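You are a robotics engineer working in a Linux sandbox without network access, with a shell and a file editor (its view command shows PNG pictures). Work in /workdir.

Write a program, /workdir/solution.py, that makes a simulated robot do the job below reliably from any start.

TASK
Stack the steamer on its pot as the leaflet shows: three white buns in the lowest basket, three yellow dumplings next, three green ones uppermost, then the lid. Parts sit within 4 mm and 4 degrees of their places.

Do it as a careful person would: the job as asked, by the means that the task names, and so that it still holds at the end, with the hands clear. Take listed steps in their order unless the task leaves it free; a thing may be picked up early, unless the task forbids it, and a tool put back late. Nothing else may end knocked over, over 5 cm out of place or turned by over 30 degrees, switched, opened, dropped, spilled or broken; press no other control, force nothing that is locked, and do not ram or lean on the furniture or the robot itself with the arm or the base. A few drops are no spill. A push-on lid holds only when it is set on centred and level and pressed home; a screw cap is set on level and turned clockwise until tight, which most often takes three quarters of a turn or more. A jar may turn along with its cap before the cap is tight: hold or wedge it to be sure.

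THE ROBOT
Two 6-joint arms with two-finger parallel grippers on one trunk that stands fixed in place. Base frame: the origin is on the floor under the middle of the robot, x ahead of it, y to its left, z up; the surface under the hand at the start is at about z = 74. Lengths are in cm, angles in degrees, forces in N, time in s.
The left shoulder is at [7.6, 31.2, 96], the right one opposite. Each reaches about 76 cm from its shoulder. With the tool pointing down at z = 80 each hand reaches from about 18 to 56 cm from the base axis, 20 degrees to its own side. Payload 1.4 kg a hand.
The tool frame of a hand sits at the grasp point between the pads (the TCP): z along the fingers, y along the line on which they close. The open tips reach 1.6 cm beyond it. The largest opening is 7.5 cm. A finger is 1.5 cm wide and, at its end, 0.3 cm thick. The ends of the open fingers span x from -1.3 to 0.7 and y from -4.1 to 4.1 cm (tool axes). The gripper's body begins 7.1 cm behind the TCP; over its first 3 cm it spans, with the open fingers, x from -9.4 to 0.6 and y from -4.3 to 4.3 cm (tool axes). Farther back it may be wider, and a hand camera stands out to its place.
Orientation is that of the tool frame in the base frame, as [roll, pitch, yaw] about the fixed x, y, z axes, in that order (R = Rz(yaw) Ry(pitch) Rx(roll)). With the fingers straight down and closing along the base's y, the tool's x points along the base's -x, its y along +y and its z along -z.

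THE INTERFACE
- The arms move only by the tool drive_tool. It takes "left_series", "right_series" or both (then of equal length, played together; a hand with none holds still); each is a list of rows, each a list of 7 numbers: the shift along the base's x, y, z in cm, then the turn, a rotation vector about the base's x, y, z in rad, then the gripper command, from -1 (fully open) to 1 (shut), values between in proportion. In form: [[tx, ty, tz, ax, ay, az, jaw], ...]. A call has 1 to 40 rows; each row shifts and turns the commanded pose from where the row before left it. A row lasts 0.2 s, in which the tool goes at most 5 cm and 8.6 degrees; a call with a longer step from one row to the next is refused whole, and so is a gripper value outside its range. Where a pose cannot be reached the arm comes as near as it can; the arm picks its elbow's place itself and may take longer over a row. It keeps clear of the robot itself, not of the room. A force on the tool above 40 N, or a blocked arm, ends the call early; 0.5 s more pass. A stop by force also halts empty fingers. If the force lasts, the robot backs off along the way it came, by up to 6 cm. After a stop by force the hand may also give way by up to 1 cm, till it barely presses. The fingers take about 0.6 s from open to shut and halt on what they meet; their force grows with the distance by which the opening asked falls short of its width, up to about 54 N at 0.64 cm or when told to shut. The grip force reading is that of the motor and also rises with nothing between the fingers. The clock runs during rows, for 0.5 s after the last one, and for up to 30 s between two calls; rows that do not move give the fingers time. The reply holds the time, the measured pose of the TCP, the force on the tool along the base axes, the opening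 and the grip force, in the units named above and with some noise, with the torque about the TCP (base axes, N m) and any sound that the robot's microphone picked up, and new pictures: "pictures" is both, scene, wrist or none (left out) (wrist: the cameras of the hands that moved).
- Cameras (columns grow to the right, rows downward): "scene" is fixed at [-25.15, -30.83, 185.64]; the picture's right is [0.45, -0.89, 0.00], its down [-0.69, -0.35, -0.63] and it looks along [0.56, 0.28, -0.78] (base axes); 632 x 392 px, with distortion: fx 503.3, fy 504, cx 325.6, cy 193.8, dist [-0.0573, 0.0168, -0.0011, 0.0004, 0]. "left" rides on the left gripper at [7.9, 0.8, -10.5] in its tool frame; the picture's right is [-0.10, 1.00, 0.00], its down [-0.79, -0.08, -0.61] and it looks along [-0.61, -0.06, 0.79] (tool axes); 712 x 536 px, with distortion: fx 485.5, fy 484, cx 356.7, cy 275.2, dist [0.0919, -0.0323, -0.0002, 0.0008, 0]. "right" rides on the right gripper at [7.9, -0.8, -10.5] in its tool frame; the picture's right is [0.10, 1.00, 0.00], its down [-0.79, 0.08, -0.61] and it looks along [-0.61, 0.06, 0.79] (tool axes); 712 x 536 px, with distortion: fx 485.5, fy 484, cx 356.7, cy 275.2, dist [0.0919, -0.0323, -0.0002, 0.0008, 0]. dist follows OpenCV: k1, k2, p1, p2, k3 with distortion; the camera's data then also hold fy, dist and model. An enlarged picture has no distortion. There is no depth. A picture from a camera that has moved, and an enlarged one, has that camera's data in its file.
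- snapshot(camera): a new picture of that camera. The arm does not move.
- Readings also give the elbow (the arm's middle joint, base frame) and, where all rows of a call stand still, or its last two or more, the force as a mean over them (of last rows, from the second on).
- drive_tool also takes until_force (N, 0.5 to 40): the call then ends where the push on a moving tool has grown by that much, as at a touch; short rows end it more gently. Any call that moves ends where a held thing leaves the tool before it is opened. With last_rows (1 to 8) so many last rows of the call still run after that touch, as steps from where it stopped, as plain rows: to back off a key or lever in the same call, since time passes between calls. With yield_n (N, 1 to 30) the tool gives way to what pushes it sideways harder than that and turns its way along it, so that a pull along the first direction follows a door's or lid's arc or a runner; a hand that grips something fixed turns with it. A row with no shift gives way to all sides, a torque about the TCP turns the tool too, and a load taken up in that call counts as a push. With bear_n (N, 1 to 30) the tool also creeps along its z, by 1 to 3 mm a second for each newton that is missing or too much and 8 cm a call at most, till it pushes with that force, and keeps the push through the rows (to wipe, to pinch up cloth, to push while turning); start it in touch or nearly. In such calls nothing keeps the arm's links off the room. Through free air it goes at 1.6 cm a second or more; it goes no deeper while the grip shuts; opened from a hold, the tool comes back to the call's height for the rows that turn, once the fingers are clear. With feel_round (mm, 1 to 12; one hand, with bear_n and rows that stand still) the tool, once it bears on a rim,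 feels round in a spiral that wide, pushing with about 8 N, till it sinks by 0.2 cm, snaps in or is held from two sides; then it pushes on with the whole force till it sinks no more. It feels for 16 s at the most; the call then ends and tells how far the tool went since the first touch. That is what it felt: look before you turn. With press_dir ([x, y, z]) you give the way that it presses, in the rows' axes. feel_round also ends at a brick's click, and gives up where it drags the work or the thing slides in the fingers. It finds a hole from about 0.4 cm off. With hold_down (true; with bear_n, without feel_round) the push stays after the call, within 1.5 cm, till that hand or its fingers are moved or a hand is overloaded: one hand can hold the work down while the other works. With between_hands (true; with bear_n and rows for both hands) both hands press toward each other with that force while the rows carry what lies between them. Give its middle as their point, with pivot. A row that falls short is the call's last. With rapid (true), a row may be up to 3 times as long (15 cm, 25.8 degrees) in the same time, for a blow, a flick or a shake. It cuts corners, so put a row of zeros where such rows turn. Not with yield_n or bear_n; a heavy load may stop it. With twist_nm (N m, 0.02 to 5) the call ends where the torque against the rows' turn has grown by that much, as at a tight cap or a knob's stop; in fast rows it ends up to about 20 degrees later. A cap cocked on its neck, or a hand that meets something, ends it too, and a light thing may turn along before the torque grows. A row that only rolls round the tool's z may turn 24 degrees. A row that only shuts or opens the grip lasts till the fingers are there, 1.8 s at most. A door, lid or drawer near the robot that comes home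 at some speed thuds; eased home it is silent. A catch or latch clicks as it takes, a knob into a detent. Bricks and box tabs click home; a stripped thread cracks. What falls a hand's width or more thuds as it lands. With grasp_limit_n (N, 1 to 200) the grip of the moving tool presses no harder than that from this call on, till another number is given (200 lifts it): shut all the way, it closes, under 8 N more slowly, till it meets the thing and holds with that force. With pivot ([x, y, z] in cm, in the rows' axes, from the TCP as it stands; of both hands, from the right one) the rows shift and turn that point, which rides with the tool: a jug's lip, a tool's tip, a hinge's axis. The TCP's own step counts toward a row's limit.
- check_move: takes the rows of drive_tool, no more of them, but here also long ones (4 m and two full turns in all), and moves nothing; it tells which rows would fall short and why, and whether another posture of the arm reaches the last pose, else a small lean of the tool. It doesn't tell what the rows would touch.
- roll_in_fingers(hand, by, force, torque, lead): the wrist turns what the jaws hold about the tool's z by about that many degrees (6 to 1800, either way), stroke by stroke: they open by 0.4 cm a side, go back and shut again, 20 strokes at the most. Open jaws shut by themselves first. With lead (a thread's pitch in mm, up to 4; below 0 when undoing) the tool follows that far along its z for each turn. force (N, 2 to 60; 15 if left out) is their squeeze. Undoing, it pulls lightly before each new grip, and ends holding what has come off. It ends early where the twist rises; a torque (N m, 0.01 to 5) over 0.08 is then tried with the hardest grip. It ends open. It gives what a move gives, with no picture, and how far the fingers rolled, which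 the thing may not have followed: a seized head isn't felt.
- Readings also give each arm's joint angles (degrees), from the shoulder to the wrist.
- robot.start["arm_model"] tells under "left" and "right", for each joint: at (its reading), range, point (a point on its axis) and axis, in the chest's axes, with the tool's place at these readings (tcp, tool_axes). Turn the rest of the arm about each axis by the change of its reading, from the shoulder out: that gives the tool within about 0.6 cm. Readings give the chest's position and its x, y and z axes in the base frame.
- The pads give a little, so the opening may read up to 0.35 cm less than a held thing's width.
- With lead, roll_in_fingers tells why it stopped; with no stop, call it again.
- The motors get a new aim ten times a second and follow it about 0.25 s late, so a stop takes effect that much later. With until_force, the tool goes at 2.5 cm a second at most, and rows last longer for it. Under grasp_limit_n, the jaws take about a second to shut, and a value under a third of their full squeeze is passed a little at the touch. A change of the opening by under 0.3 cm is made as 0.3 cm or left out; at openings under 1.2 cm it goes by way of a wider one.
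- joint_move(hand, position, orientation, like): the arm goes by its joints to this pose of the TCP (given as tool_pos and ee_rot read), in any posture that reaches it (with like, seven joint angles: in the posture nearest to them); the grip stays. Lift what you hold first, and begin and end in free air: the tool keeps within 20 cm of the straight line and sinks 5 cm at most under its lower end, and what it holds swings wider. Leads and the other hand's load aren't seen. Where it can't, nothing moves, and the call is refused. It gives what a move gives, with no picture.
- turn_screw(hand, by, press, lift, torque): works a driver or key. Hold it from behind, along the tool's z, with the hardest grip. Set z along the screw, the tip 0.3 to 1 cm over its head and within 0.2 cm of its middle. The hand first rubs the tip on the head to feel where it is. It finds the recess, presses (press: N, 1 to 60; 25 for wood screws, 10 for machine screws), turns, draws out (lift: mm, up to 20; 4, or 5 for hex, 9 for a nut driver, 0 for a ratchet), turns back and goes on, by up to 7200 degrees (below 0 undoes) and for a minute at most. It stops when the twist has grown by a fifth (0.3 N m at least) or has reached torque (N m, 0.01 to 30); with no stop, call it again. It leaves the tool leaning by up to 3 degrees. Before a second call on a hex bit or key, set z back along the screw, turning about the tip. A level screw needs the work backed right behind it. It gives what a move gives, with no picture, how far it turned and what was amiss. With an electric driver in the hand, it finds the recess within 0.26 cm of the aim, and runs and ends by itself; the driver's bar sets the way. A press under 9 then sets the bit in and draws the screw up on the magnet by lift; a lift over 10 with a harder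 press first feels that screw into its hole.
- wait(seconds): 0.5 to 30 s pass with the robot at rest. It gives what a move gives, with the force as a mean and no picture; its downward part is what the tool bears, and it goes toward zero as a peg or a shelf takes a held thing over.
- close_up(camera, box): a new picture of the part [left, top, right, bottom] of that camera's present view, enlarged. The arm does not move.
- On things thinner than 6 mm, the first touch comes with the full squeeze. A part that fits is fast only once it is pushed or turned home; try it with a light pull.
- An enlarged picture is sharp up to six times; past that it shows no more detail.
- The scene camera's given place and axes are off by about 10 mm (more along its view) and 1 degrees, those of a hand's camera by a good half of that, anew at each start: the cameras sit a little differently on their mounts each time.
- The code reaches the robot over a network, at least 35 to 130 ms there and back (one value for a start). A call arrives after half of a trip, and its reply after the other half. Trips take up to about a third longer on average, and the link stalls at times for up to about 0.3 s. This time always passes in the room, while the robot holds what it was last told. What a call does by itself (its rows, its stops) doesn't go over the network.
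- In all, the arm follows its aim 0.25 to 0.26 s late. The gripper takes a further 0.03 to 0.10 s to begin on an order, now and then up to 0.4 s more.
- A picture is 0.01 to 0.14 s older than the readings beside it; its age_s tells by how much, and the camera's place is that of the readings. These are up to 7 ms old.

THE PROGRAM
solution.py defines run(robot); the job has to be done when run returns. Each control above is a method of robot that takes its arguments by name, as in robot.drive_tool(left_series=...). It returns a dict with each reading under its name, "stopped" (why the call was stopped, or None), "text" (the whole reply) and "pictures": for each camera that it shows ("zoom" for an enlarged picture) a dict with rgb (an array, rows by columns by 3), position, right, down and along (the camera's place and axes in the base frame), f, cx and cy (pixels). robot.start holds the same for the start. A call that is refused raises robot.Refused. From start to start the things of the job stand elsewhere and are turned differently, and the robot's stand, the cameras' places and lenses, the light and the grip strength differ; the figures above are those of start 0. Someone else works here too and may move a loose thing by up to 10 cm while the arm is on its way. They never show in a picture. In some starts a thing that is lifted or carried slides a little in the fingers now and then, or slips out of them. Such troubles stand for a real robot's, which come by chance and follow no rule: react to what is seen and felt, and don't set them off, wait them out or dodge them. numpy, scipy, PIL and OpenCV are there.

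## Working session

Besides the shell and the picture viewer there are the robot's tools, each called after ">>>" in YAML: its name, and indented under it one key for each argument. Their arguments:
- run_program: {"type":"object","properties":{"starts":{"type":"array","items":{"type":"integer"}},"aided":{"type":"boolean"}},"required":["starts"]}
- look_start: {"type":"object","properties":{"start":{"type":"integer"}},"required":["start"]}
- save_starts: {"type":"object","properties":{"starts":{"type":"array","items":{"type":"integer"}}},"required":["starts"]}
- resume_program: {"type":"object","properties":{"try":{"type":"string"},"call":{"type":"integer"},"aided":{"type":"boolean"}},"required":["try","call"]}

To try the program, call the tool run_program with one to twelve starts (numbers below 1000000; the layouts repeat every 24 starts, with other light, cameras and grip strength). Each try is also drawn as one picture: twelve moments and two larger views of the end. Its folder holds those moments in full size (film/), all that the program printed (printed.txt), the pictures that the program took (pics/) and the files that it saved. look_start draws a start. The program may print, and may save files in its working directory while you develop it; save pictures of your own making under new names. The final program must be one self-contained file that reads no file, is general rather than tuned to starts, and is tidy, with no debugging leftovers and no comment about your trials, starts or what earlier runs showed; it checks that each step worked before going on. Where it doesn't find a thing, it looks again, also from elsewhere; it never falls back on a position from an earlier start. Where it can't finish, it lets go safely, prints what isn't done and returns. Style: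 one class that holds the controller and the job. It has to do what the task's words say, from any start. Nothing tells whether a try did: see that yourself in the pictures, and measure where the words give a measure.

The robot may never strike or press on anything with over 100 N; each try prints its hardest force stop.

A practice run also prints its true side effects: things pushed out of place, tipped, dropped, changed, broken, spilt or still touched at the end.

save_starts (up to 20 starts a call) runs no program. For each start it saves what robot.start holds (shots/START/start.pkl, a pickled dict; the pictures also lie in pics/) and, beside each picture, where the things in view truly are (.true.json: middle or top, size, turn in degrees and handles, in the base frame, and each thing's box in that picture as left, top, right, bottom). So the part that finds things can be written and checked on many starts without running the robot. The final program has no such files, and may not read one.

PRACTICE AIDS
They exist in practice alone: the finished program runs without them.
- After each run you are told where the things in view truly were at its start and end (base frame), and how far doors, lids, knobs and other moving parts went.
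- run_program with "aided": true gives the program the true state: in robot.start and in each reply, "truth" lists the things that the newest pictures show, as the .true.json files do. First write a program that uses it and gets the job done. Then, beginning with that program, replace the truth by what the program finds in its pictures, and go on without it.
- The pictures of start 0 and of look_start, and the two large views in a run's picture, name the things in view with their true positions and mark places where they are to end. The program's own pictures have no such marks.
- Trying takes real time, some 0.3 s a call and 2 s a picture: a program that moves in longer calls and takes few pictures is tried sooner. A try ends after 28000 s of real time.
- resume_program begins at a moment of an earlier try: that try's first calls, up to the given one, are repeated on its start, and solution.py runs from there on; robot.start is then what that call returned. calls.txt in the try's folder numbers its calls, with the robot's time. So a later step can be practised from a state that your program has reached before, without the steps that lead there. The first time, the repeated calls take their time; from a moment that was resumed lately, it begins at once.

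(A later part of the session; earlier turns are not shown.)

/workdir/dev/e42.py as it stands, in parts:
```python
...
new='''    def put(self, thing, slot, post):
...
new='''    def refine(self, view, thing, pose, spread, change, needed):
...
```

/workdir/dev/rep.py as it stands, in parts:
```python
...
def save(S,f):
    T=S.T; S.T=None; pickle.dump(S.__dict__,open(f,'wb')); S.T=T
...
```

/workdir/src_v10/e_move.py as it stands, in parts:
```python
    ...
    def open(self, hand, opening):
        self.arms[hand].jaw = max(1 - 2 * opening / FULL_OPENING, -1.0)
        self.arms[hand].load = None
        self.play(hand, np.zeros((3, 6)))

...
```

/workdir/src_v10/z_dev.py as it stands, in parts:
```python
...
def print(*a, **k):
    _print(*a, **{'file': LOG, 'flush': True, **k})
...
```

```bash
cd /workdir; cat src/b_est.py
```

```text
class Steamer:
    """The controller and the job."""

    def __init__(self, robot):
        self.robot = robot
        self.random = np.random.default_rng(0)
        self.things, self.slots, self.homes, self.failures, self.last_places = [], [], [], [], {}
        self.board = self.leaflet = self.handles = None
        self.base = Record(kind="pot", thing=None)
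        self.state = np.concatenate([usual for _ in HANDS for usual, _ in ARM_ERRORS.values()]).astype(float)
        self.covariance = np.diag(np.concatenate([spread for _ in HANDS for _, spread in ARM_ERRORS.values()]) ** 2)
        self.arms, self.posture = {}, {}
        for i, hand in enumerate(HANDS):
            joints = self.read_joints(robot.start, hand)
            first = 6 * len(ARM_ERRORS) * i
            self.arms[hand] = Record(
                aim=joints.copy(), jaw=-1.0, extra_lag=np.zeros((2, 6)), load=None, retreat=0,
                mount=inv(self.read_pose(robot.start, hand)) @ self.read_camera(robot.start["pictures"][hand]),
                errors={name: slice(first + 6 * k, first + 6 * k + 6) for k, name in enumerate(ARM_ERRORS)})
            self.posture[hand] = Record(joints=joints, slack=np.zeros(6), opening=FULL_OPENING, grip=0)

    # ------------------------------------------------------------ readings
    @staticmethod
    def read_pose(reply, hand):
        turn = Rotation.from_euler("xyz", reply[hand + "_ee_rot"], degrees=True).as_rotvec(degrees=True)
        return frame(reply[hand + "_tool_pos"], turn)

    @staticmethod
    def read_camera(picture):
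        axes = np.array([picture["right"], picture["down"], picture["along"]], float).T
        return frame(picture["position"], Rotation.from_matrix(axes).as_rotvec(degrees=True))

    def read_joints(self, reply, hand):
        """The joint readings, sharpened by the tool's place, which is read more finely."""
        joints = np.array(reply[hand + "_joint angles"], float)[[0, 1, 3, 4, 5, 6]] - (0, 0, 0, 0, 90, 0)
        if hand == "left":
            joints *= (-1, 1, 1, 1, -1, -1)
        pose = forward(hand, joints)
        slopes = step(pose, forward(hand, joints + 0.01 * np.eye(6)))[:, :3] / 0.01
        miss = reply[hand + "_tool_pos"] - pose[:3, 3]
        return joints + slopes @ np.linalg.solve(slopes.T @ slopes + 0.02 * np.eye(3), miss)

    # ------------------------------------------------------------ the estimate
    def assume(self, posture):
        """Take the arms to be in this posture; the part of their error that is local fades."""
        for hand in HANDS:
            keep = np.exp(-norm(posture[hand].joints - self.posture[hand].joints) / 20)
            wobble = self.arms[hand].errors["wobble"]
            self.state[wobble] *= keep
            self.covariance[wobble] *= keep
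            self.covariance[:, wobble] *= keep
            self.covariance[wobble, wobble] += (1 - keep ** 2) * np.diag(ARM_ERRORS["wobble"][1]) ** 2
        self.posture = dict(posture)

    def tool(self, hand, state=None, joints=None):
        """Where the tool truly is at the present joint readings, or would be at others."""
        state = self.state if state is None else state
        joints = self.posture[hand].joints if joints is None else joints
        error = {name: state[..., part] for name, part in self.arms[hand].errors.items()}
        true = (joints + error["zero"] + error["play"] * self.posture[hand].slack
                + error["sag"] * weight_torques(hand, joints))
        stand = frame(shoulder(hand)) @ nudge(error["stand"]) @ frame(-shoulder(hand))
        return stand @ forward(hand, true) @ frame((0, 0, -12)) @ nudge(error["wobble"]) @ frame((0, 0, 12))

    def mount(self, hand, state=None):
        state = self.state if state is None else state
        return self.arms[hand].mount @ nudge(state[..., self.arms[hand].errors["mount"]])

    def camera(self, hand, state=None):
        return self.tool(hand, state) @ self.mount(hand, state)

    def own_pose(self, thing, state=None):
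        """A thing's pose in the frame of the hand that holds it, else in the room."""
        five = (self.state if state is None else state)[..., thing.part]
        return thing.origin @ frame(five[..., :3], five[..., [3, 4, 4]] * (1, 1, 0))

    def pose(self, thing, state=None):
        pose = self.own_pose(thing, state)
        return self.tool(thing.hand, state) @ pose if thing.hand else pose

    def place(self, thing):
        return self.pose(thing)[:3, 3]

    def centre(self, thing):
        return apply(self.pose(thing), [middle(thing.kind)])[0]

    def add(self, kind, pose, spread):
        """Take a new thing into the estimate, near a pose."""
        size = len(self.state)
        self.state, self.covariance = np.pad(self.state, (0, 5)), np.pad(self.covariance, (0, 5))
        thing = Record(part=slice(size, size + 5), kind=kind, hand=None, misses=0, slats=0.0, slats_doubt=np.inf)
        self.things.append(thing)
        self.reset(thing, pose, spread)
        return thing

    def reset(self, thing, pose, spread, hand=None):
        """Forget where a thing was, and expect it near this pose in the room or in a hand."""
        thing.origin, thing.hand = pose, hand
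        self.forget(thing.part, np.diag(spread) ** 2)

    def forget(self, part, covariance):
        self.state[part] = self.covariance[part] = self.covariance[:, part] = 0
        self.covariance[part, part] = covariance

    def loosen(self, thing, spread):
        """Allow that a thing has moved, and with it what is stacked on it."""
        motion = np.zeros((len(self.state), 5))
        motion[thing.part] = np.diag(spread)
        for rider in self.riders(thing):
            motion[rider.part][:3] = (inv(rider.origin) @ thing.origin)[:3, :3] @ motion[thing.part][:3]
        self.covariance = self.covariance + motion @ motion.T

    def riders(self, thing):
        """The placed parts that rest on a thing, directly or not."""
        direct = [slot.thing for slot in self.slots if slot.thing and slot.below.thing is thing]
        return direct + [rider for part in direct for rider in self.riders(part)]

    def is_placed(self, thing):
        return any(slot.thing is thing for slot in self.slots)

    def uncovered(self):
        """All things but those under a placed basket or lid."""
        covered = [slot.below for slot in self.slots if slot.thing and slot.kind not in LAYERS]
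        covered += [slot for slot in self.slots if slot.kind in LAYERS and slot.below in covered]
        return [thing for thing in self.things if thing not in [slot.thing for slot in covered]]

    def leave(self, thing, height, spread):
        """Hand a held thing over to the room, level at a height. Its place keeps its tie to the arm's errors."""
        pose = self.pose(thing)
        origin = frame((*pose[:2, 3], height), bearing(pose[:3, 0]) * UP)
        change = np.eye(len(self.state))
        change[thing.part] = 0
        change[thing.part][:2] = self.slopes(lambda state: (inv(origin) @ self.pose(thing, state))[..., :2, 3])[1]
        self.covariance = change @ self.covariance @ change.T
        self.state[thing.part] = 0
        thing.origin, thing.hand = origin, None
        self.loosen(thing, spread)

    def slopes(self, function):
        """A function of the state, and its derivatives."""
        values = function(self.state + np.vstack([0 * self.state, 0.01 * np.eye(len(self.state))]))
        return values[0], (values[1:] - values[0]).T / 0.01

    def correct(self, predict, measured, noise):
        """An iterated Kalman update with a measurement of predict(state)."""
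        before = self.state
        for _ in range(3):
            expected, slopes = self.slopes(predict)
            gain = np.linalg.solve(slopes @ self.covariance @ slopes.T + noise, slopes @ self.covariance).T
            self.state = before + gain @ (measured - expected + slopes @ (self.state - before))
        self.covariance = self.covariance - gain @ slopes @ self.covariance
        self.covariance = (self.covariance + self.covariance.T) / 2

    # ------------------------------------------------------------ seeing
    def develop(self, hand, picture):
        """Make a view of a picture: its edges and tints, its lens, and the arms' posture at that moment."""
        rgb = np.asarray(picture["rgb"])
        soft = cv2.GaussianBlur(np.sqrt(rgb.astype(np.float32)), (0, 0), 0.8)
        fine, coarse, grain = edge_maps(soft)
        return Record(hand=hand, posture=dict(self.posture), soft=soft, fine=fine, coarse=coarse, grain=grain,
                      tints=tint_maps(rgb), distortion=picture["dist"], seen=[],
                      focal=np.array([picture["f"], picture["fy"]]), centre=np.array([picture["cx"], picture["cy"]]))

    def enter(self, view):
        """Go to the moment of a view, and mark the pixels that the robot itself does not cover."""
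        self.assume(view.posture)
        view.pose = self.camera(view.hand)
        view.clear = np.zeros(view.soft.shape[:2], np.uint8)
        view.clear[6:-60, 6:-6] = 1
        for hand in HANDS:
            into_view = inv(view.pose) @ self.tool(hand)
            for side in (-1, 1):
                points = apply(into_view, finger(side, self.posture[hand].opening))
                if points[:, 2].min() > 2:
                    hull = cv2.convexHull(project(view, points).astype(np.int32))
                    cv2.fillConvexPoly(view.clear, hull, 0)
                    cv2.polylines(view.clear, [hull], True, 0, 8)
        centres, radii = self.bulk(OTHER[view.hand], self.posture[OTHER[view.hand]].joints)
        centres = apply(inv(view.pose), centres)
        for centre, pixel, radius in zip(centres, project(view, centres), radii):
            if centre[2] > 4 and abs(pixel).max() < 2000:
                cv2.circle(view.clear, pixel.astype(int).tolist(), int(radius * view.focal[0] / centre[2]), 0, -1)

    def unhidden(self, view, points, skip=None):
        """Which of these points in the room no known thing hides."""
        shown = np.ones(len(points), bool)
        for thing in self.things:
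            if thing is not skip:
                local = apply(inv(self.pose(thing)), np.vstack([points, view.pose[:3, 3]]))
                shown &= ~blocks(thing.kind, local[:-1], local[-1])
        return shown

    def visible(self, view, kind, pose, skip=None):
        """The part of an outline that no other part hides or borders on, for a pose in the camera's frame."""
        eye = inv(pose)[:3, 3]
        points, tangents = outline(kind, eye)
        nearest = 4 if skip and skip.hand else 9
        in_room = apply(view.pose @ pose, points)
        keep = self.unhidden(view, in_room, skip) & (apply(pose, points)[:, 2] > nearest)
        if kind not in LAYERS:
            keep &= ~blocks(kind, points, eye)
            for other in self.things:
                if other is not skip and other.kind not in LAYERS:
                    keep &= distance(other.kind, apply(inv(self.pose(other)), in_room)) > 0.7
        return points[keep], tangents[keep]

    def hunt(self, view, pose, spread, points, tangents):
        """The change of pose, within its spread, that lays an outline best on the picture's edges."""
        best, factor = np.zeros(6), np.linalg.cholesky(spread)
        trials = self.random.normal(size=(40, 6)) @ factor.T
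        blur = np.median(project(view, apply(pose @ nudge(trials), points)).std(0).max(1))
        count, width = int(np.clip(25 * blur ** 2, 200, 5000)), 1.5
        while blur * width > 1.5:
            trials = best + width * self.random.normal(size=(count, 6)) @ factor.T
            trials[count // 2] = best
            maps = view.coarse if blur * width > 6 else view.fine
            total, shown = edge_score(view, maps, pose @ nudge(trials), points, tangents)
            oddness = (np.linalg.solve(factor, trials.T) ** 2).sum(0)
            best = trials[np.argmax(total / np.maximum(shown, 0.7 * shown[count // 2] + 1) - 0.003 * oddness)]
            count, width = 400, 0.55 * width
        return best

    def refine(self, view, thing, pose, spread, change, needed):
        """Draw an outline onto the edges beside it. Returns the fit, or None if too few of its points show."""
        scale = max(1.0, 25 / pose[2, 3]) * (1.5 if thing.kind in LAYERS else 1)
        for reach in (3.5, 2.5, 2, 2):
            points, tangents = self.visible(view, thing.kind, pose @ nudge(change), thing)
            pixels, normals = edge_pixels(view, pose @ nudge(change), points, tangents)
            keep = lookup(view.clear, pixels) > 0
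            if keep.sum() < needed:
                return None
            points, pixels, normals = points[keep], pixels[keep], normals[keep]
            offsets, found = trace(view, pixels, normals, reach * scale)
            moved = project(view, apply(pose @ nudge(change + 0.01 * np.eye(6)), points))
            rows, more = ((moved - pixels) * normals).sum(2).T / 0.01, np.zeros(6)
            for _ in range(4):
                misfit = offsets - rows @ more
                weights = found / (1 + (misfit / (0.3 * reach * scale)) ** 2) / (0.7 * scale) ** 2
                certainty = rows.T @ (rows * weights[:, None]) + 1e-4 * np.eye(6)
                pull = rows.T @ (weights * offsets)
                more = np.linalg.solve(certainty + inv(spread), pull - inv(spread) @ change)
            measured, change = change + np.linalg.solve(certainty, pull), change + more
        self.traced = (len(points), pixels, found)  # DEV
        return Record(measured=measured, noise=inv(certainty), oddness=change @ inv(spread) @ change,
                      support=np.mean(found & (abs(misfit) < 1.2 * scale)))

    def match(self, view, thing, least_support=0.55, most_oddness=40):
        """Fit a thing's outline to a view and learn from it.

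        Returns the share of the outline that lies on edges: 0 if the thing is not there, None if too little shows.
        """
        def apparent(state):
            illusion = pinched * state[..., self.arms[view.hand].errors["illusion"]]
            return inv(self.camera(view.hand, state)) @ self.pose(thing, state) @ nudge(illusion)

        def relative(state):
            return step(np.eye(4), inv(pose) @ apparent(state))

        if thing.kind == "basket" and thing.hand == view.hand:
            return None
        soft = thing.kind in LAYERS
        pinched = soft and thing.hand == view.hand
        view.pose = self.camera(view.hand)
        pose = apparent(self.state)
        points, tangents = self.visible(view, thing.kind, pose, thing)
        needed = 14 if pinched else 8 if soft and thing.hand else 18 if soft else 40
        if lookup(view.clear, project(view, apply(pose, points))).sum() < needed or pose[2, 3] > 60:
            return None
        error = np.diag(SOFT_OUTLINE_ERROR if soft else OUTLINE_ERROR) ** 2
        size_error = inv(pose)[:3, 3] * (0.008 if pinched else 0.02 if soft else 0.002)
        error[:3, :3] += np.outer(size_error, size_error)
        slopes = self.slopes(relative)[1]
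        spread = slopes @ self.covariance @ slopes.T + error
        spread[5], spread[:, 5], spread[5, 5] = 0, 0, 1e-4
        fit = self.refine(view, thing, pose, spread, self.hunt(view, pose, spread, points, tangents), 0.7 * needed)
        if fit is None:
            return None
        view.log = getattr(view, "log", []) + [(thing, fit.support, fit.oddness, *self.traced)]  # DEV
        if fit.support < least_support or fit.oddness > most_oddness:
            return 0
        self.correct(relative, fit.measured, fit.noise + error)
        return fit.support

    def study(self, view):
        """Match all known things to a view, the best known first. One that does not fit may have moved a little."""
        self.enter(view)
        view.seen = []
        doubt = np.diag(self.covariance)
        for thing in sorted(self.uncovered(), key=lambda t: (bool(t.hand), t.kind in LAYERS, doubt[t.part][:3].sum())):
            found = self.match(view, thing, most_oddness=20)
            if found == 0:
                before = self.covariance
                self.loosen(thing, SLID if thing.hand else SHIFTED if self.is_placed(thing) else NUDGED)
                if not view.seen:
                    wobble = self.arms[view.hand].errors["wobble"]
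                    self.covariance[wobble, wobble] += np.diag(ARM_ERRORS["wobble"][1]) ** 2 * 9
                found = self.match(view, thing, least_support=0.7, most_oddness=20)
                if not found:
                    self.covariance = before
                    thing.misses += 1
            if found:
                thing.misses = 0
                view.seen.append(thing)
        for thing in view.seen:
            if thing.kind == "basket" and not self.riders(thing):
                self.read_slats(view, thing)
        return view

    def learn_fingertips(self, views):
        """The fingertips stay dark in all views of a camera; they tell how it sits on the hand."""
        view = views[0]
        mean = np.mean([v.soft.mean(2) for v in views], 0)
        opening = view.posture[view.hand].opening
        for side in (-1, 1):
            tip = np.array([FINGERTIP]) * (1, side, 1) + (0, side * opening / 2, 0)
            column, row = project(view, apply(inv(self.mount(view.hand)), tip))[0].astype(int)
            top, left = max(row - 80, 0), max(column - 80, 0)
            window = mean[top:row + 120, left:column + 80]
            dark = window < (np.percentile(window, 8) + np.percentile(window[:60], 50)) / 2
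            labels = cv2.connectedComponents(dark.astype(np.uint8))[1]
            rows, columns = np.nonzero(labels == np.bincount(labels[-1], labels[-1] > 0).argmax())
            if rows.min() > 0:
                pixel = (left + columns[rows < rows.min() + 3].mean(), top + rows.min())
                self.correct(lambda state: project(view, apply(inv(self.mount(view.hand, state)), tip))[..., 0, :],
                             np.array(pixel), 2.0 ** 2 * np.eye(2))

    def coloured_spots(self, view):
        """The green dumplings and the pink tops of the yellow ones: (kind, height, pixel, place)."""
        spots = []
        for kind, tint, height, radius in (("green", "green", 1.5, 1.85), ("shumai", "pink", 2.8, 1.2)):
            mask = cv2.morphologyEx(view.tints[tint].astype(np.uint8), cv2.MORPH_CLOSE, np.ones((5, 5)))
            _, _, boxes, centres = cv2.connectedComponentsWithStats(mask)
            for (left, top, width, tall, area), pixel in zip(boxes[1:], centres[1:]):
                ray = view.pose[:3, :3] @ np.r_[(pixel - view.centre) / view.focal, 1]
                depth = (BOARD_TOP + height - view.pose[2, 3]) / min(ray[2], -0.1)
                size = max(width, tall) * depth / view.focal[0] / 2
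                whole = min(left, top) > 0 and view.clear[top:top + tall, left:left + width].mean() > 0.97
                if whole and area > 0.6 * width * tall and 0.7 < size / radius < 1.4 and depth < 55:
                    spots.append((kind, height, pixel, view.pose[:3, 3] + depth * ray - (0, 0, height)))
        return spots

    def rough_in(self, views):
        """Bring the arms' errors down to millimetres, with the coloured dumplings as landmarks."""
        for view in views:
            self.enter(view)
            spots = self.coloured_spots(view)
            pairs = [(i, thing, self.place(thing) - spot[3]) for i, spot in enumerate(spots)
                     for thing in self.things if thing.kind == spot[0]]
            shifts = np.array([shift for _, _, shift in pairs]).reshape(-1, 3)
            known = {}
            if len(pairs) and norm(shifts, axis=1).min() < 10:
                agree = norm(shifts[:, None] - shifts, axis=2) < 2.5
                best = np.argmax(agree.sum(1) - norm(shifts, axis=1) / 5 - 9 * (norm(shifts, axis=1) > 10))
                known = {i: thing for (i, thing, _), same in zip(pairs, agree[best]) if same}
            for i in sorted(range(len(spots)), key=lambda i: i not in known):
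                kind, height, pixel, place = spots[i]
                thing = known.get(i) or self.add(kind, frame(place), (10, 10, 0.1, 0.1, 0.1))
                self.correct(lambda state: project(view, apply(
                    inv(self.camera(view.hand, state)) @ self.pose(thing, state), [(0, 0, height)]))[..., 0, :],
                    pixel, 2.5 ** 2 * np.eye(2))
        self.things = []

    def bulk(self, hand, joints):
        """Balls (centres, radii) that cover an arm's links, gripper body and camera."""
        lens = self.mount(hand)[:3]
        balls = [(-0.6, y, -8.5, 1.6) for y in (-4.5, -1.5, 1.5, 4.5)]
        balls += [(x, y, -8.5, 2.0) for x in (-4, -8) for y in (-4, 0, 4)]
        balls += [(-4.4, 0, z, 3.4) for z in (-11.5, -14.5, -17.5)]
        balls += [(*(lens[:, 3] - behind * lens[:, 2]), radius) for behind, radius in ((0.6, 1.2), (2.3, 1.8))]
        balls += [(x, 0, -12.3, 0.9) for x in (0.5, 2.5, 4.5, 6.5)]
        balls = np.array(balls)
        frames = links(hand, joints + self.state[self.arms[hand].errors["zero"]])
        centres = [apply(self.tool(hand, joints=joints), balls[:, :3]),
                   apply(frames[1], [(0, 0, z) for z in (14, 20, UPPER_ARM)]),
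                   apply(frames[2], [(-6, 0, z) for z in (0, 6, 12, 18, 24.5)]),
                   apply(frames[3], [(0, 0, 4), (-3.5, 0, 7.4), (-7, 0, 7.4)])]
        return np.concatenate(centres, -2), np.r_[balls[:, 3], [4.0] * 11]
```

```bash
cd /workdir/runs/041_start87/pics; ls | sed -n 1,400p | grep png | awk -F_ '$1>=195 && $1<=260' | tr '\n' ' '; ls | grep -c png; ls | head -5; cat ../../../src/d_plan.py
```

```text
197_left.png 202_left.png 214_left.png 221_left.png 223_right.png 238_left.png 243_right.png 247_left.png 255_left.png 259_left.png 107
000_left.json
000_left.png
000_right.json
000_right.png
000_scene.json
    # ------------------------------------------------------------ planning
    def solve(self, hand, poses):
        """The joint readings at which the tool truly has these poses, and the room to the limits."""
        aim = poses
        for _ in range(4):
            joints, room = inverse(hand, aim)
            aim = poses @ inv(self.tool(hand, joints=joints)) @ forward(hand, joints)
        return joints, room

    def reach(self, hand, pose):
        joints, room = self.solve(hand, pose)
        if room < -0.25:
            raise Setback(f"the {hand} hand does not reach {pose[:3, 3].round(1)}")
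        return joints

    def over(self, hand, pose, height):
        """Tool poses a height above others, tipped up as far as the arm's stretch needs."""
        lacking = 0.8 - self.solve(hand, above(hand, pose, height))[1] if height else 0
        return above(hand, pose, height, np.clip(5 * lacking, 0, 3 * height))

    def arm_balls(self, hand, joints):
        """Balls that cover an arm with its fingers and its load."""
        centres, radii = self.bulk(hand, joints)
        points = [(x, y, z) for x, z in ((0, 0), (-1, -3), (-1, -6), (-4, -5)) for y in (-3, 0, 3)]
        load = self.arms[hand].load
        if load:
            points = np.vstack([points, apply(self.own_pose(load), surface(load.kind)[::2])])
        return np.vstack([centres, apply(self.tool(hand, joints=joints), points)]), np.r_[radii, [1.8] * len(points)]

    def clearance(self, hand, joints, opening, skip=None, load=None, other=()):
        """For each row of joints, the least gap between the arm and the room.

        skip is a thing to leave out, load one that rides in the hand, other rows of the other arm's joints.
        """
        points = np.vstack([finger(side, opening) for side in (-1, 1)])
        if load:
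            points = np.vstack([points, apply(self.own_pose(load), surface(load.kind))])
        centres, radii = self.bulk(hand, joints)
        radii = np.r_[np.zeros(len(points)), radii + 0.2]
        points = np.concatenate([apply(self.tool(hand, joints=joints), points), centres], 1)
        height = points[..., 2]
        gaps = np.minimum(height - TABLE, np.maximum(points[..., 0] - TRUNK_FRONT, height - TRUNK_TOP))
        if self.board is not None:
            gaps = np.minimum(gaps, np.maximum(self.beyond_board(points), height - BOARD_TOP))
        if self.leaflet is not None:
            local = apply(inv(self.leaflet), points)
            before = local[..., 1] + LEAFLET_LEAN * local[..., 2]
            gaps = np.minimum(gaps, np.max([before, height - LEAFLET_TOP, abs(local[..., 0]) - 32], 0))
        for thing in self.things:
            if thing is not skip and not thing.hand:
                near = abs(points - self.place(thing)).max(-1) < SHAPES[thing.kind].radius + 9
                gaps[near] = np.minimum(gaps[near], distance(thing.kind, apply(inv(self.pose(thing)), points[near])))
        balls = [(centres, sizes + ARM_MARGIN) for centres, sizes in (self.arm_balls(OTHER[hand], j) for j in other)]
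        if self.base.thing:
            wire = np.c_[np.vstack([HANDLE, -HANDLE]), np.full(2 * len(HANDLE), HANDLE_HEIGHT)]
            balls.append((apply(frame(self.place(self.base.thing), self.handles * UP), wire), np.full(len(wire), 0.8)))
        for centres, sizes in balls:
            near = np.all((points > centres.min(0) - 12) & (points < centres.max(0) + 12), -1)
            gaps[near] = np.minimum(gaps[near], (cdist(points[near], centres) - sizes).min(1))
        return (gaps - radii).min(1)

    def rate(self, hand, poses, opening, lift, skip=None):
        """How good tool poses are to come down to from lift above: by their gaps and by the arm's room."""
        gap, room = np.full((2, len(poses)), np.inf)
        some = np.flatnonzero(inverse(hand, poses)[1] > -4)
        for share in (0, 0.3, 1):
            for rows in np.array_split(some, len(some) // 400 + 1) if len(some) else ():
                joints, spare = self.solve(hand, self.over(hand, poses[rows], share * lift))
                room[rows] = np.minimum(room[rows], spare)
                if (spare > 0).any():
                    rows, joints = rows[spare > 0], joints[spare > 0]
                    gap[rows] = np.minimum(gap[rows], self.clearance(hand, joints, opening, skip))
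            some = some[(room[some] > 0) & (gap[some] > -0.1)]
        merit = np.full(len(poses), -np.inf)
        merit[some] = np.interp(gap[some], (-0.1, 0.5, 2), (-0.6, 0.7, 1.4)) + 0.25 * np.minimum(room[some], 1.2)
        for failure in self.failures:
            merit -= 0.5 * (abs(step(failure, poses)) < (1.5, 1.5, 1.5, 20, 20, 20)).all(1)
        return merit

    def rate_slot(self, hand, slot, poses, skip=None):
        """Rate tool poses at a slot, each at its best height for letting go: (merits, heights)."""
        drops = np.array(DROPS if slot.kind in LAYERS else [0])
        opening = HOLDS[slot.kind].loose
        merits = np.array([self.rate(hand, frame(drop * UP) @ poses, opening, slot.lift, skip) - 0.9 * drop
                           for drop in drops])
        return merits.max(0), drops[merits.argmax(0)]

    def plan_round(self, hand, thing, slot):
        """The best hold of a dumpling or the lid. It keeps its tilt and roll, but may be turned on the way.

        A roll lifts one finger over the rim of the basket. A shumai's straight sides are taken without it.
        """
        headings, loose = np.arange(0, 360, 6.0), HOLDS[thing.kind].loose
        tilt, roll = grid(np.arange(18, 62, 3.0), np.arange(-24, 25, 8.0) if thing.kind in LAYERS else [0])
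        grips = body_grip(thing.kind, headings, tilt[:, None], roll[:, None])
        put = self.rate_slot(hand, slot, (self.slot_pose(slot) @ grips).reshape(-1, 4, 4), thing)[0]
        put = put.reshape(len(tilt), -1) - (0.03 if thing.kind == "shumai" else 0.008) * abs(roll[:, None])
        some = np.argsort(-put.max(1))[:30]
        ends, put, tilt, roll = self.slot_pose(slot) @ grips[some], put[some], tilt[some], roll[some]
        grips = body_grip(thing.kind, headings, tilt[:, None], roll[:, None] * (thing.kind != "shumai"))
        plans = []
        for opening, bonus in ((loose + 1.8, 0.1), (loose + 0.9, 0), (loose + 0.2, -0.3)):
            pick = self.rate(hand, (self.pose(thing) @ grips).reshape(-1, 4, 4), opening, self.lift_for(thing), thing)
            pick = pick.reshape(put.shape) + bonus
            merit = np.minimum(pick.max(1), put.max(1)) + 0.3 * (pick.max(1) + put.max(1)) - 0.004 * tilt
            i = merit.argmax()
            plans.append(Record(hand=hand, merit=merit[i], opening=opening, grip=grips[i, pick[i].argmax()],
                                tipping=np.eye(4), end=ends[i, put[i].argmax()]))
        return max(plans, key=lambda plan: plan.merit)

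    def free_homes(self, thing):
        """Free places for a thing: on the board, or where a basket or the lid has stood."""
        on_board = np.transpose(grid(np.linspace(-0.41, 0.41, 15), (-0.22, 0, 0.22), [0])) * (*BOARD_SIZE, 0)
        homes = apply(self.board, on_board) if thing.kind in LAYERS else np.array(self.homes)
        for other in self.things:
            if other is not thing:
                apart = norm(homes[:, :2] - self.place(other)[:2], axis=1)
                homes = homes[apart > 0.97 * (SHAPES[other.kind].radius + SHAPES[thing.kind].radius)]
        return homes

    def rate_homes(self, hand, thing, centre):
        """For each tilt, the best tool pose to let go of a dumpling on its board: (poses, merits).

        centre is its middle in the tool's frame. Homes near the arm and far from the board's edge are best.
        """
        homes = self.free_homes(thing) + (SHAPES[thing.kind].radius + 0.3) * UP
        if not len(homes):
            raise Setback(f"there is no place to set the {thing.kind} down")
        costs = 0.03 * norm(homes - shoulder(hand), axis=1) + 0.2 * (self.beyond_board(homes) + BOARD_SIZE[1] / 2)
        index, heading = grid(np.argsort(costs)[:8], np.arange(0, 360, 12.0))
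        poses = tool_pose(homes[index], heading, STRAY_TILTS[:, None]) @ frame(np.negative(centre))
        merits = self.rate(hand, poses.reshape(-1, 4, 4), HOLDS[thing.kind].loose + 0.8, LIFT, thing)
        merits = np.minimum(merits.reshape(poses.shape[:2]), 1) - costs[index]
        return poses[np.arange(len(poses)), merits.argmax(1)], merits.max(1)

    def plan_stray(self, hand, thing):
        """The best hold by which to set a dumpling that is tipped or hemmed in on its board, as upright as can be.

        Where room is short, the fingers open less, and at last take it by their very tips.
        """
        hold = HOLDS[thing.kind]
        heading, tilt, roll = grid(np.arange(0, 360, 7.5), STRAY_TILTS, (-20, -10, 0, 10, 20))
        holds = tool_pose(self.centre(thing), heading, tilt) @ spin(2, roll)
        axes = self.pose(thing)[:3, 2] @ holds[:, :3, :3]
        ends, put = self.rate_homes(hand, thing, hold.pinch)
        put = (put - leaning_cost(axes @ ends[:, 2, :3].T)).max(1) - abs(axes[:, 1]) - 0.005 * abs(roll)
        plans = []
        for room, pinch, cost in ((1.4, hold.pinch, 0), (0.4, hold.pinch, 0.3), (0.4, (0.1, 0, 1.3), 0.8)):
            poses, opening = holds @ frame(np.negative(pinch)), hold.loose + room
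            merit = np.minimum(self.rate(hand, poses, opening, self.lift_for(thing), thing), 0.9) + put - cost
            plans.append(Record(hand=hand, merit=merit.max() - 3, opening=opening, tipping=np.eye(4), end=None,
                                grip=inv(self.pose(thing)) @ poses[merit.argmax()]))
            i = merit.argmax(); plans[-1].note = dict(head=heading[i], tilt=tilt[i], roll=roll[i], askew=np.degrees(np.arcsin(axes[i, 1])).round(), put=put[i].round(2), cost=cost)  # DEV
        return max(plans, key=lambda plan: plan.merit)

    def plan_aside(self, thing):
        """The best tool pose in which to let go of a held thing at a free home."""
        held = self.own_pose(thing)
        if thing.kind in LAYERS:
            poses, merits = self.rate_homes(thing.hand, thing, apply(held, [middle(thing.kind)])[0])
            merits -= leaning_cost((poses @ held)[:, 2, 2])
        else:
            places = frame(self.free_homes(thing)[:, None] + 0.25 * UP, np.outer(np.arange(0, 360, 10), UP))
            poses = places.reshape(-1, 4, 4) @ inv(held)
            merits = self.rate(thing.hand, poses, HOLDS[thing.kind].loose, LIFT)
            merits -= 0.02 * norm(poses[:, :3, 3] - self.place(thing), axis=1)
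        if not np.isfinite(merits).any():
            raise Setback(f"there is no place to set the {thing.kind} down")
        print("   aside", merits.max().round(2), step(np.eye(4), poses[merits.argmax()]).round(1), "lean", np.degrees(np.arccos((poses[merits.argmax()] @ held)[2, 2])).round())  # DEV
        return poses[merits.argmax()]

    def plan_basket(self, hand, thing, slot):
        """The best hold of a basket's wall, from which its slats can be turned along the pot's handles.

        A hand on its own side of the basket leaves the slats in view of the other. A far basket is
        pinched with the hand leaning toward the robot, which tips it up into the hold.
        """
        heading, tilt, side = grid(np.arange(0, 360, 6.0), np.arange(12, 62, 4.0), (-1, 1))
        grips = wall_grip(heading, tilt, side)
        slats = self.handles + self.turn(thing) - bearing(self.pose(thing)[:3, 0])
        farther = frame(REACH_MARGIN * unit(self.slot_pose(slot)[:3, 3] - shoulder(hand)))
        ends = farther @ self.slot_pose(slot) @ spin(2, -slats) @ grips
        fits = self.rate_slot(hand, slot, ends, thing)[0].reshape(60, -1)
        rows = np.arange(60)
        choices = np.array([fits[(rows + k) % 60] - 0.1 * abs(wrap(k, 30)) - (k % 30 > 0) - (k > 0) for k in rows])
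        put, turns = choices.max(0).ravel(), 6.0 * choices.argmax(0).ravel()
        plans = []
        for lean in (0, 8, 16, 24, 32, 40):
            pivot = frame(grips[:, :3, 3])
            tipping = pivot @ frame(turn=-lean * side[:, None] * level(heading)) @ inv(pivot)
            pick = np.full(len(put), -np.inf)
            some = np.isfinite(put)
            pick[some] = self.rate(hand, self.pose(thing) @ (tipping @ grips)[some], 4.0, self.lift_for(thing))
            merit = np.minimum(pick, put) + 0.3 * (pick + put) - 0.03 * lean - 0.006 * tilt
            merit -= 0.5 * (side != SIDE[hand])
            i = merit.argmax()
            plans.append(Record(hand=hand, merit=merit[i], opening=4.0, grip=tipping[i] @ grips[i], tipping=tipping[i],
                                end=self.slot_pose(slot) @ spin(2, turns[i] - slats) @ grips[i]))
            if merit[i] > 1.8:
                break
        return max(plans, key=lambda plan: plan.merit)

    def plan(self, thing, slot):
        """The best plan of both hands; the nearer one is preferred. A plan without an end is for a stray."""
        planner = self.plan_basket if thing.kind == "basket" else self.plan_round
        tipped = thing.kind in LAYERS and self.pose(thing)[2, 2] < 0.98
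        plans = [planner(hand, thing, slot) for hand in HANDS if not tipped]
        if thing.kind in LAYERS and not any(np.isfinite(plan.merit) for plan in plans):
            plans += [self.plan_stray(hand, thing) for hand in HANDS]
        return max(plans, key=lambda plan: plan.merit - 0.02 * norm(self.place(thing) - shoulder(plan.hand)))

    def plan_setting(self, thing, slot):
        """The best pose, relative to its slot, in which to let go of a held thing. A dumpling may be tipped."""
        turns = np.arange(0, 360, 3.0)
        cost = 0.002 * abs(wrap(self.handles + turns - bearing(self.pose(thing)[:3, 0])))
        if thing.kind == "basket":
            cost = 0.03 * abs(wrap(turns, 180)) + 2 * (abs(wrap(turns, 180)) > 1)
            turns = turns - thing.slats
        tips = [(tilt, angle) for tilt in (6, 11) for angle in range(0, 360, 60) if thing.kind in LAYERS]
        best = (-np.inf, None)
        for tilt, angle in [(0, 0), *tips]:
            settings = spin(2, turns) @ frame(0.025 * tilt * UP, tilt * level(angle))
            poses = self.slot_pose(slot) @ settings @ inv(self.own_pose(thing))
            merits, drops = self.rate_slot(thing.hand, slot, poses)
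            merits -= cost + 0.065 * tilt
            k = merits.argmax()
            best = max(best, (merits[k], frame(drops[k] * UP) @ settings[k]), key=lambda choice: choice[0])
            if best[0] > 0.6:
                break
        print("   setting merit %.2f" % best[0], best[1] is not None and step(np.eye(4), best[1]).round(2), "held", step(np.eye(4), self.own_pose(thing)).round(2))  # DEV
        if best[1] is None:
            raise Setback(f"the {thing.kind} cannot be set down as it is held")
        return best[1]

    def route(self, hand, goal):
        """Joint waypoints to a goal: straight if that is clear, else over the lowest clear arc."""
        start = self.posture[hand].joints

        def gaps(rows):
            return self.clearance(hand, rows, self.posture[hand].opening, load=self.arms[hand].load,
                                  other=[self.posture[OTHER[hand]].joints])

        def raised(joints, height, back):
            pose = forward(hand, joints)
            place = pose[:3, 3] - back * level(joints[0]) + max(height - pose[2, 3], 0) * UP
            poses = frame(place, -np.outer(np.arange(0, 42, 3), level(joints[0] + 90))) @ frame(-pose[:3, 3]) @ pose
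            options, room = inverse(hand, poses)
            return options[np.argmax(room > 0.2)] if (room > 0.2).any() else joints

        ends, at_ends = forward(hand, np.array([start, goal]))[:, :3, 3], gaps(np.array([start, goal]))
        if at_ends[1] < 0:
            raise Setback(f"no room for the {hand} hand at {ends[1].round(1)}")
        arcs = sorted(((rise, *backs) for rise in (-9, 0, 2, 4, 7, 11, 16, 22) for backs in
                       ((0, 0), (0, 7), (7, 0), (7, 7), (14, 14))), key=lambda arc: arc[0] + 0.4 * sum(arc[1:]))
        fair, lead_in = [], LEAD_IN if start[0] > goal[0] else -LEAD_IN
        for rise, first, last in arcs:
            height = ends[:, 2].max() + rise if rise >= 0 else 0
            path = np.array([start, raised(start, height, first), raised(goal, height, last) + lead_in, goal])
            rows = np.vstack([np.linspace(a, b, int(abs(b - a).max() / 1.2) + 2) for a, b in zip(path, path[1:])])
            away = norm(forward(hand, rows)[:, None, :3, 3] - ends, axis=2)
            wanted, found = np.minimum((at_ends - 0.25 + 0.2 * away).min(1), 2.2), gaps(rows)
            spare = (found - wanted).min()
            if spare >= 0 and self.is_allowed(hand, rows):
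                print("   route", hand[0], rise, first, last, "ends", at_ends.round(1), "least %.1f" % found.min())  # DEV
                return path[1:]
            if spare < 0 and (found > np.minimum(wanted, 1.2) - 0.2).all():
                fair.append((spare, path, rows))
        for _, path, rows in sorted(fair, key=lambda choice: -choice[0])[:3]:
            if self.is_allowed(hand, rows):
                print("   route fair", hand[0], round(_, 2), "ends", at_ends.round(1), "least %.1f" % gaps(rows).min())  # DEV
                return path[1:]
        raise Setback(f"no clear way for the {hand} hand")

    def is_allowed(self, hand, joints):
        """Whether the robot itself would let the tool follow these rows of joints."""
        joints = joints[np.linspace(0, len(joints) - 1, 30).astype(int)]
        poses = forward(hand, np.vstack([self.arms[hand].aim, joints[1:]]))
        text = self.robot.check_move(**self.series(hand, step(poses[:-1], poses[1:])))["text"]
        if "short by" in text: print("CHECK", text[:300])  # DEV
        return "short by" not in text

    def viewpoint(self, hand, target, steepness, busy=(), unlike=()):
        """Joints from which a hand's camera has a good view of a place, clear of the other arm's poses."""
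        heading, slant, span, roll = grid(bearing(target - shoulder(hand)) + np.arange(-72, 73, 12.0),
                                          steepness + np.arange(-35, 15, 7.0), (25, 29, 33, 38, 44),
                                          np.arange(-120, 121, 30.0))
        sights = tool_pose(target, heading, 90 - slant) @ frame(-np.outer(span, UP), np.outer(roll, UP))
        lens, poses = sights[:, :3, 3], sights @ spin(1, VIEW_LEAD) @ frame(-self.mount(hand)[:3, 3])
        joints, room = self.solve(hand, poses)
        merit = (-abs(slant - steepness) / 8 - abs(span - 28) / 8 - abs(joints[:, 4:]).sum(1) / 200
                 - abs(joints - self.posture[hand].joints).max(1) / 200)
        for used in unlike:
            merit -= 3 * (norm(lens - used, axis=1) < 12)
        some = np.flatnonzero((room > 0.8) & (poses[:, 2, 3] > TABLE + 12) & (slant > 10))
        some = some[np.argsort(-merit[some])[:600]]
        if len(some):
            other = [self.posture[OTHER[hand]].joints, *busy]
            gaps = self.clearance(hand, joints[some], FULL_OPENING, other=other)
            merit = np.where(gaps > 1, merit[some] + 3 * np.minimum(gaps - 3, 0), -np.inf)
            for row in busy or other:
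                centres, radii = self.arm_balls(OTHER[hand], row)
                for spot in target + 6 * level(np.arange(0, 360, 45.0)):
                    along = np.maximum(unit(lens[some] - spot) @ (centres - spot).T, 0)
                    hit = (norm(centres - spot, axis=1) ** 2 - along ** 2 < radii ** 2).any(1)
                    merit -= 0.4 * hit / max(len(busy), 1)
            k = some[merit.argmax()]; print("   viewpoint", hand[0], "merit %.1f" % merit.max(), "heading %.0f" % heading[k], "slant", slant[k], "span", span[k], "roll", roll[k])  # DEV
            if np.isfinite(merit.max()):
                return joints[some[merit.argmax()]]
        raise Setback(f"the {hand} camera has no view of {target.round(1)}")
```

```bash
cd /workdir/runs/041_start87/pics; ls *.png | awk -F_ '$1>=150 && $1<=262' | tr '\n' ' '; python -c "
from PIL import Image
import glob
fs=[f for f in sorted(glob.glob('*.png')) if 180<=int(f[:3])<=250]
W=Image.new('RGB',(4*534,3*402))
for i,f in enumerate(fs[:12]): W.paste(Image.open(f).resize((534,402)),((i%4)*534,(i//4)*402))
W.save('/tmp/m.png'); print(fs)"
```

```text
155_right.png 158_right.png 168_right.png 174_right.png 176_left.png 197_left.png 202_left.png 214_left.png 221_left.png 223_right.png 238_left.png 243_right.png 247_left.png 255_left.png 259_left.png ['197_left.png', '202_left.png', '214_left.png', '221_left.png', '223_right.png', '238_left.png', '243_right.png', '247_left.png']
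```

View /tmp/m.png

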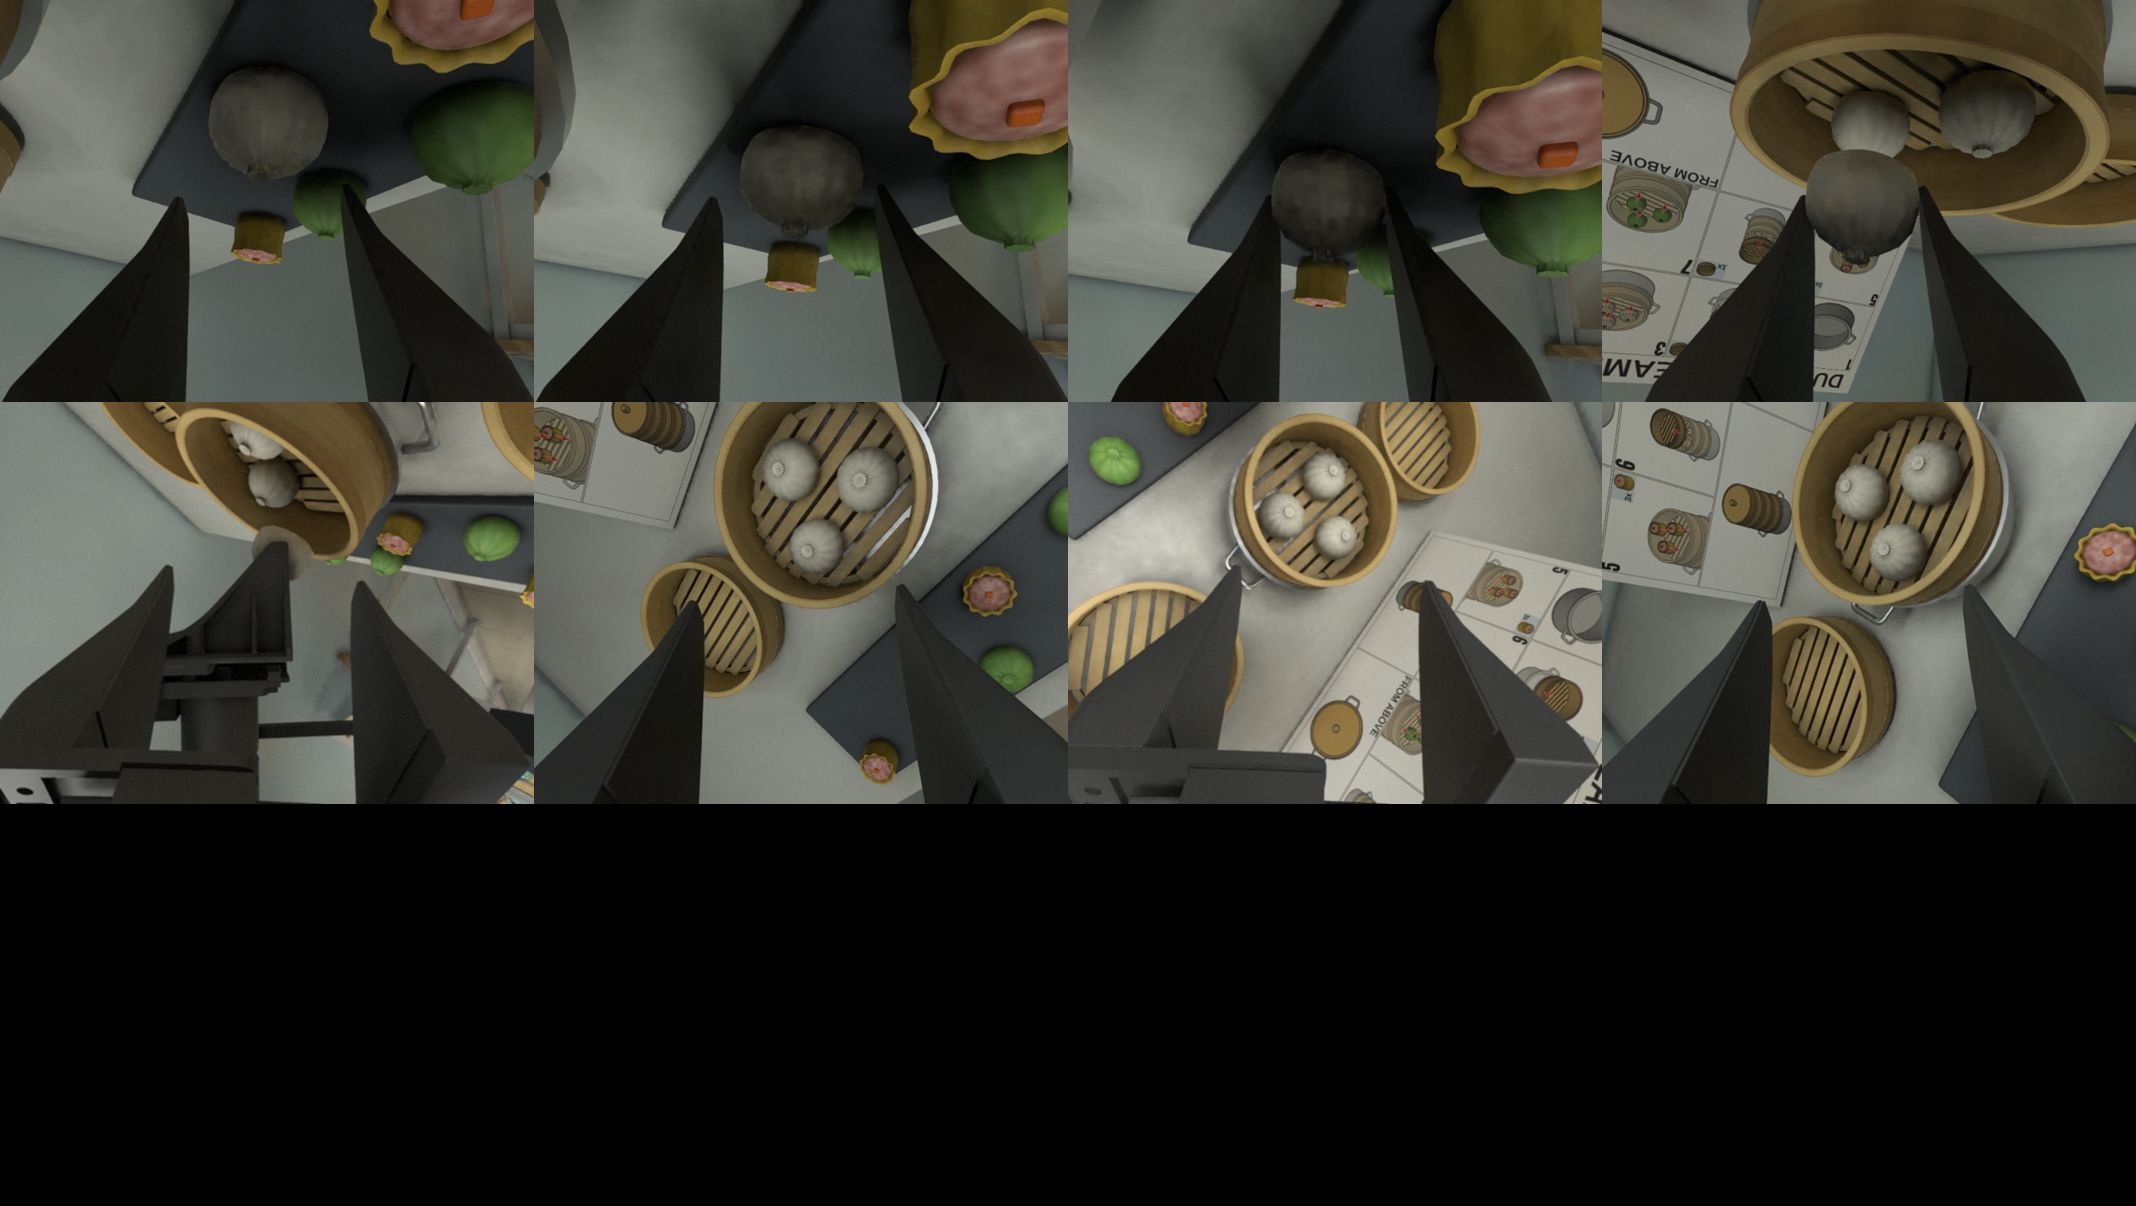

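```bash
cd /workdir; cp solution.py /workdir/final_v10.py; sed -n 248,256p runs/041_start87/calls.txt; cat > solution.py <<'EOF'
def run(robot):
    for cam in ("left", "right"):
        r = robot.snapshot(camera=cam)
        for t in r.get("truth", []):
            if "bun" in t["name"] or "basket" in t["name"]:
                print(cam, {k: v for k, v in t.items() if k in ("name", "centre", "tilt", "yaw")})
EOF
```

```text
248 475.6 s drive_tool
249 476.7 s wait
250 476.7 s snapshot
251 477.2 s check_move
252 479.2 s drive_tool
253 480.3 s wait
254 480.4 s snapshot
255 483.3 s check_move
256 487.4 s drive_tool
```

>>> resume_program:
  try: "041_start87"
  call: 254
  aided: true

```text
start 87: the program ran to its end; ended at 481 s after 2 calls; force stops 0; side effects: none; picture: runs/042_start87/film.png
truly, at the start (base frame, cm): steamer pot middle [63.3, 3.9, 77.0], turned -135.0 degrees; steamer basket middle [74.1, 38.9, 76.9], turned -135.0 degrees; pork bun middle [62.7, 24.4, 76.9], turned -94.0 degrees; pork bun middle [44.0, 14.0, 76.9], turned 106.0 degrees; pork bun middle [57.0, 18.5, 76.9], turned -14.0 degrees; steamer basket middle [79.8, 16.7, 76.9], turned -130.0 degrees; shumai dumpling middle [38.3, 8.1, 76.8], turned -174.0 degrees; shumai dumpling middle [61.1, 31.6, 76.8], turned -134.0 degrees; shumai dumpling middle [51.3, 12.6, 76.8], turned 66.0 degrees; steamer basket middle [49.0, -12.2, 76.9], turned -95.0 degrees; cabbage dumpling middle [55.4, 25.7, 76.8], turned -54.0 degrees; cabbage dumpling middle [45.6, 6.7, 76.8], turned 146.0 degrees; cabbage dumpling middle [49.7, 19.9, 76.8], turned 26.0 degrees; steamer lid middle [31.0, -3.2, 76.9], turned -135.0 degrees; dumpling board middle [51.9, 17.7, 74.6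], turned -134.0 degrees; knurled nut middle [15.7, -44.0, 74.7], turned -135.0 degrees
truly, at the end (base frame, cm): steamer pot middle [63.3, 3.9, 77.0], turned -135.0 degrees; steamer basket middle [63.3, 4.0, 82.1], turned -135.0 degrees; pork bun middle [66.0, 1.4, 82.1], turned -106.0 degrees; pork bun middle [64.3, 7.6, 82.1], turned 140.0 degrees; pork bun middle [59.8, 2.9, 82.1], turned -98.0 degrees; steamer basket middle [63.3, 3.9, 87.1], turned -135.0 degrees; shumai dumpling middle [38.3, 8.1, 76.8], turned -174.0 degrees; shumai dumpling middle [61.1, 31.6, 76.8], turned -134.0 degrees; shumai dumpling middle [51.3, 12.6, 76.8], turned 66.0 degrees; steamer basket middle [49.0, -12.2, 76.9], turned -95.0 degrees; cabbage dumpling middle [55.4, 25.7, 76.8], turned -54.0 degrees; cabbage dumpling middle [45.6, 6.7, 76.8], turned 146.0 degrees; cabbage dumpling middle [49.7, 19.9, 76.8], turned 26.0 degrees; steamer lid middle [31.0, -3.2, 76.9], turned -135.0 degrees; dumpling board middle [51.9, 17.7, 74.6], turned -134.0 degrees; steamer leaflet middle [80.5, -17.1, 87.3], turned -126.0 degrees
left {'name': 'steamer basket', 'centre': [63.3, 4.0, 82.1], 'yaw': -135.0, 'tilt': 0}
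left {'name': 'pork bun', 'centre': [66.0, 1.4, 82.1], 'yaw': -106.0, 'tilt': 0}
left {'name': 'pork bun', 'centre': [64.3, 7.6, 82.1], 'yaw': 140.0, 'tilt': 0}
left {'name': 'pork bun', 'centre': [59.8, 2.9, 82.1], 'yaw': -98.0, 'tilt': 0}
left {'name': 'steamer basket', 'centre': [63.3, 3.9, 87.1], 'yaw': -135.0, 'tilt': 0}
left {'name': 'steamer basket', 'centre': [49.0, -12.2, 76.9], 'yaw': -95.0, 'tilt': 0}
right {'name': 'steamer basket', 'centre': [63.3, 4.0, 82.1], 'yaw': -135.0, 'tilt': 0}
right {'name': 'pork bun', 'centre': [66.0, 1.4, 82.1], 'yaw': -106.0, 'tilt': 0}
right {'name': 'pork bun', 'centre': [64.3, 7.6, 82.1], 'yaw': 140.0, 'tilt': 0}
right {'name': 'pork bun', 'centre': [59.8, 2.9, 82.1], 'yaw': -98.0, 'tilt': 0}
right {'name': 'steamer basket', 'centre': [63.3, 3.9, 87.1], 'yaw': -135.0, 'tilt': 0}
right {'name': 'steamer basket', 'centre': [49.0, -12.2, 76.9], 'yaw': -95.0, 'tilt': 0}
```

```bash
cd /workdir; cp final_v10.py solution.py
```

```text
(no output)
```

```bash
cd /workdir/dev; ls -t | head -80 | tr '\n' ' '; echo; ls ../runs | awk -F_ '{print $1}' | uniq -c | tr '\n' ' '
```

```text
gr13.py gr12.py rc3.pkl rc3.py rc2.py rc.pkl rc.py t40.py e42.py lint.py e41.py e40.py fs.py gr11.py g8.py gr10.py g7.py air2.py air.py wd.py t.png sl2.py t29_b.txt t29_base.txt t29.py t28.py t27.py gauge.py p6.py t26.py p5.py p4.py t25.py p3.py cases t24.py g6.py t23.py p2.py t22.py t21.py t20.py p1.py t2.png col2.pkl col2.py drops.py gr9.py g5.py gr8.py wid2.py tr.py wid.py feel.py t17.py q2.py q1.py pin.py gr7.py gr6.py gr5.py g4.py t16.py t8.py ed.py bask.py r9.py r8.py st.py rel.py r7.py r6.py r5.py r2.py rep.py r4.py r3.py r1.py split.py gr4.py 
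      1 003       1 004       3 005       1 006       1 007       2 008       1 009       1 010       1 011       2 012       8 013       1 014       1 015       1 016       1 017       1 018       1 019      12 020       1 021       1 022       1 023       4 024      12 025       1 026       1 027      12 028      12 029       4 030      12 031       6 032      12 033       3 034      12 035      12 036       1 037       1 038       4 039      12 040      12 041       1 042 
```

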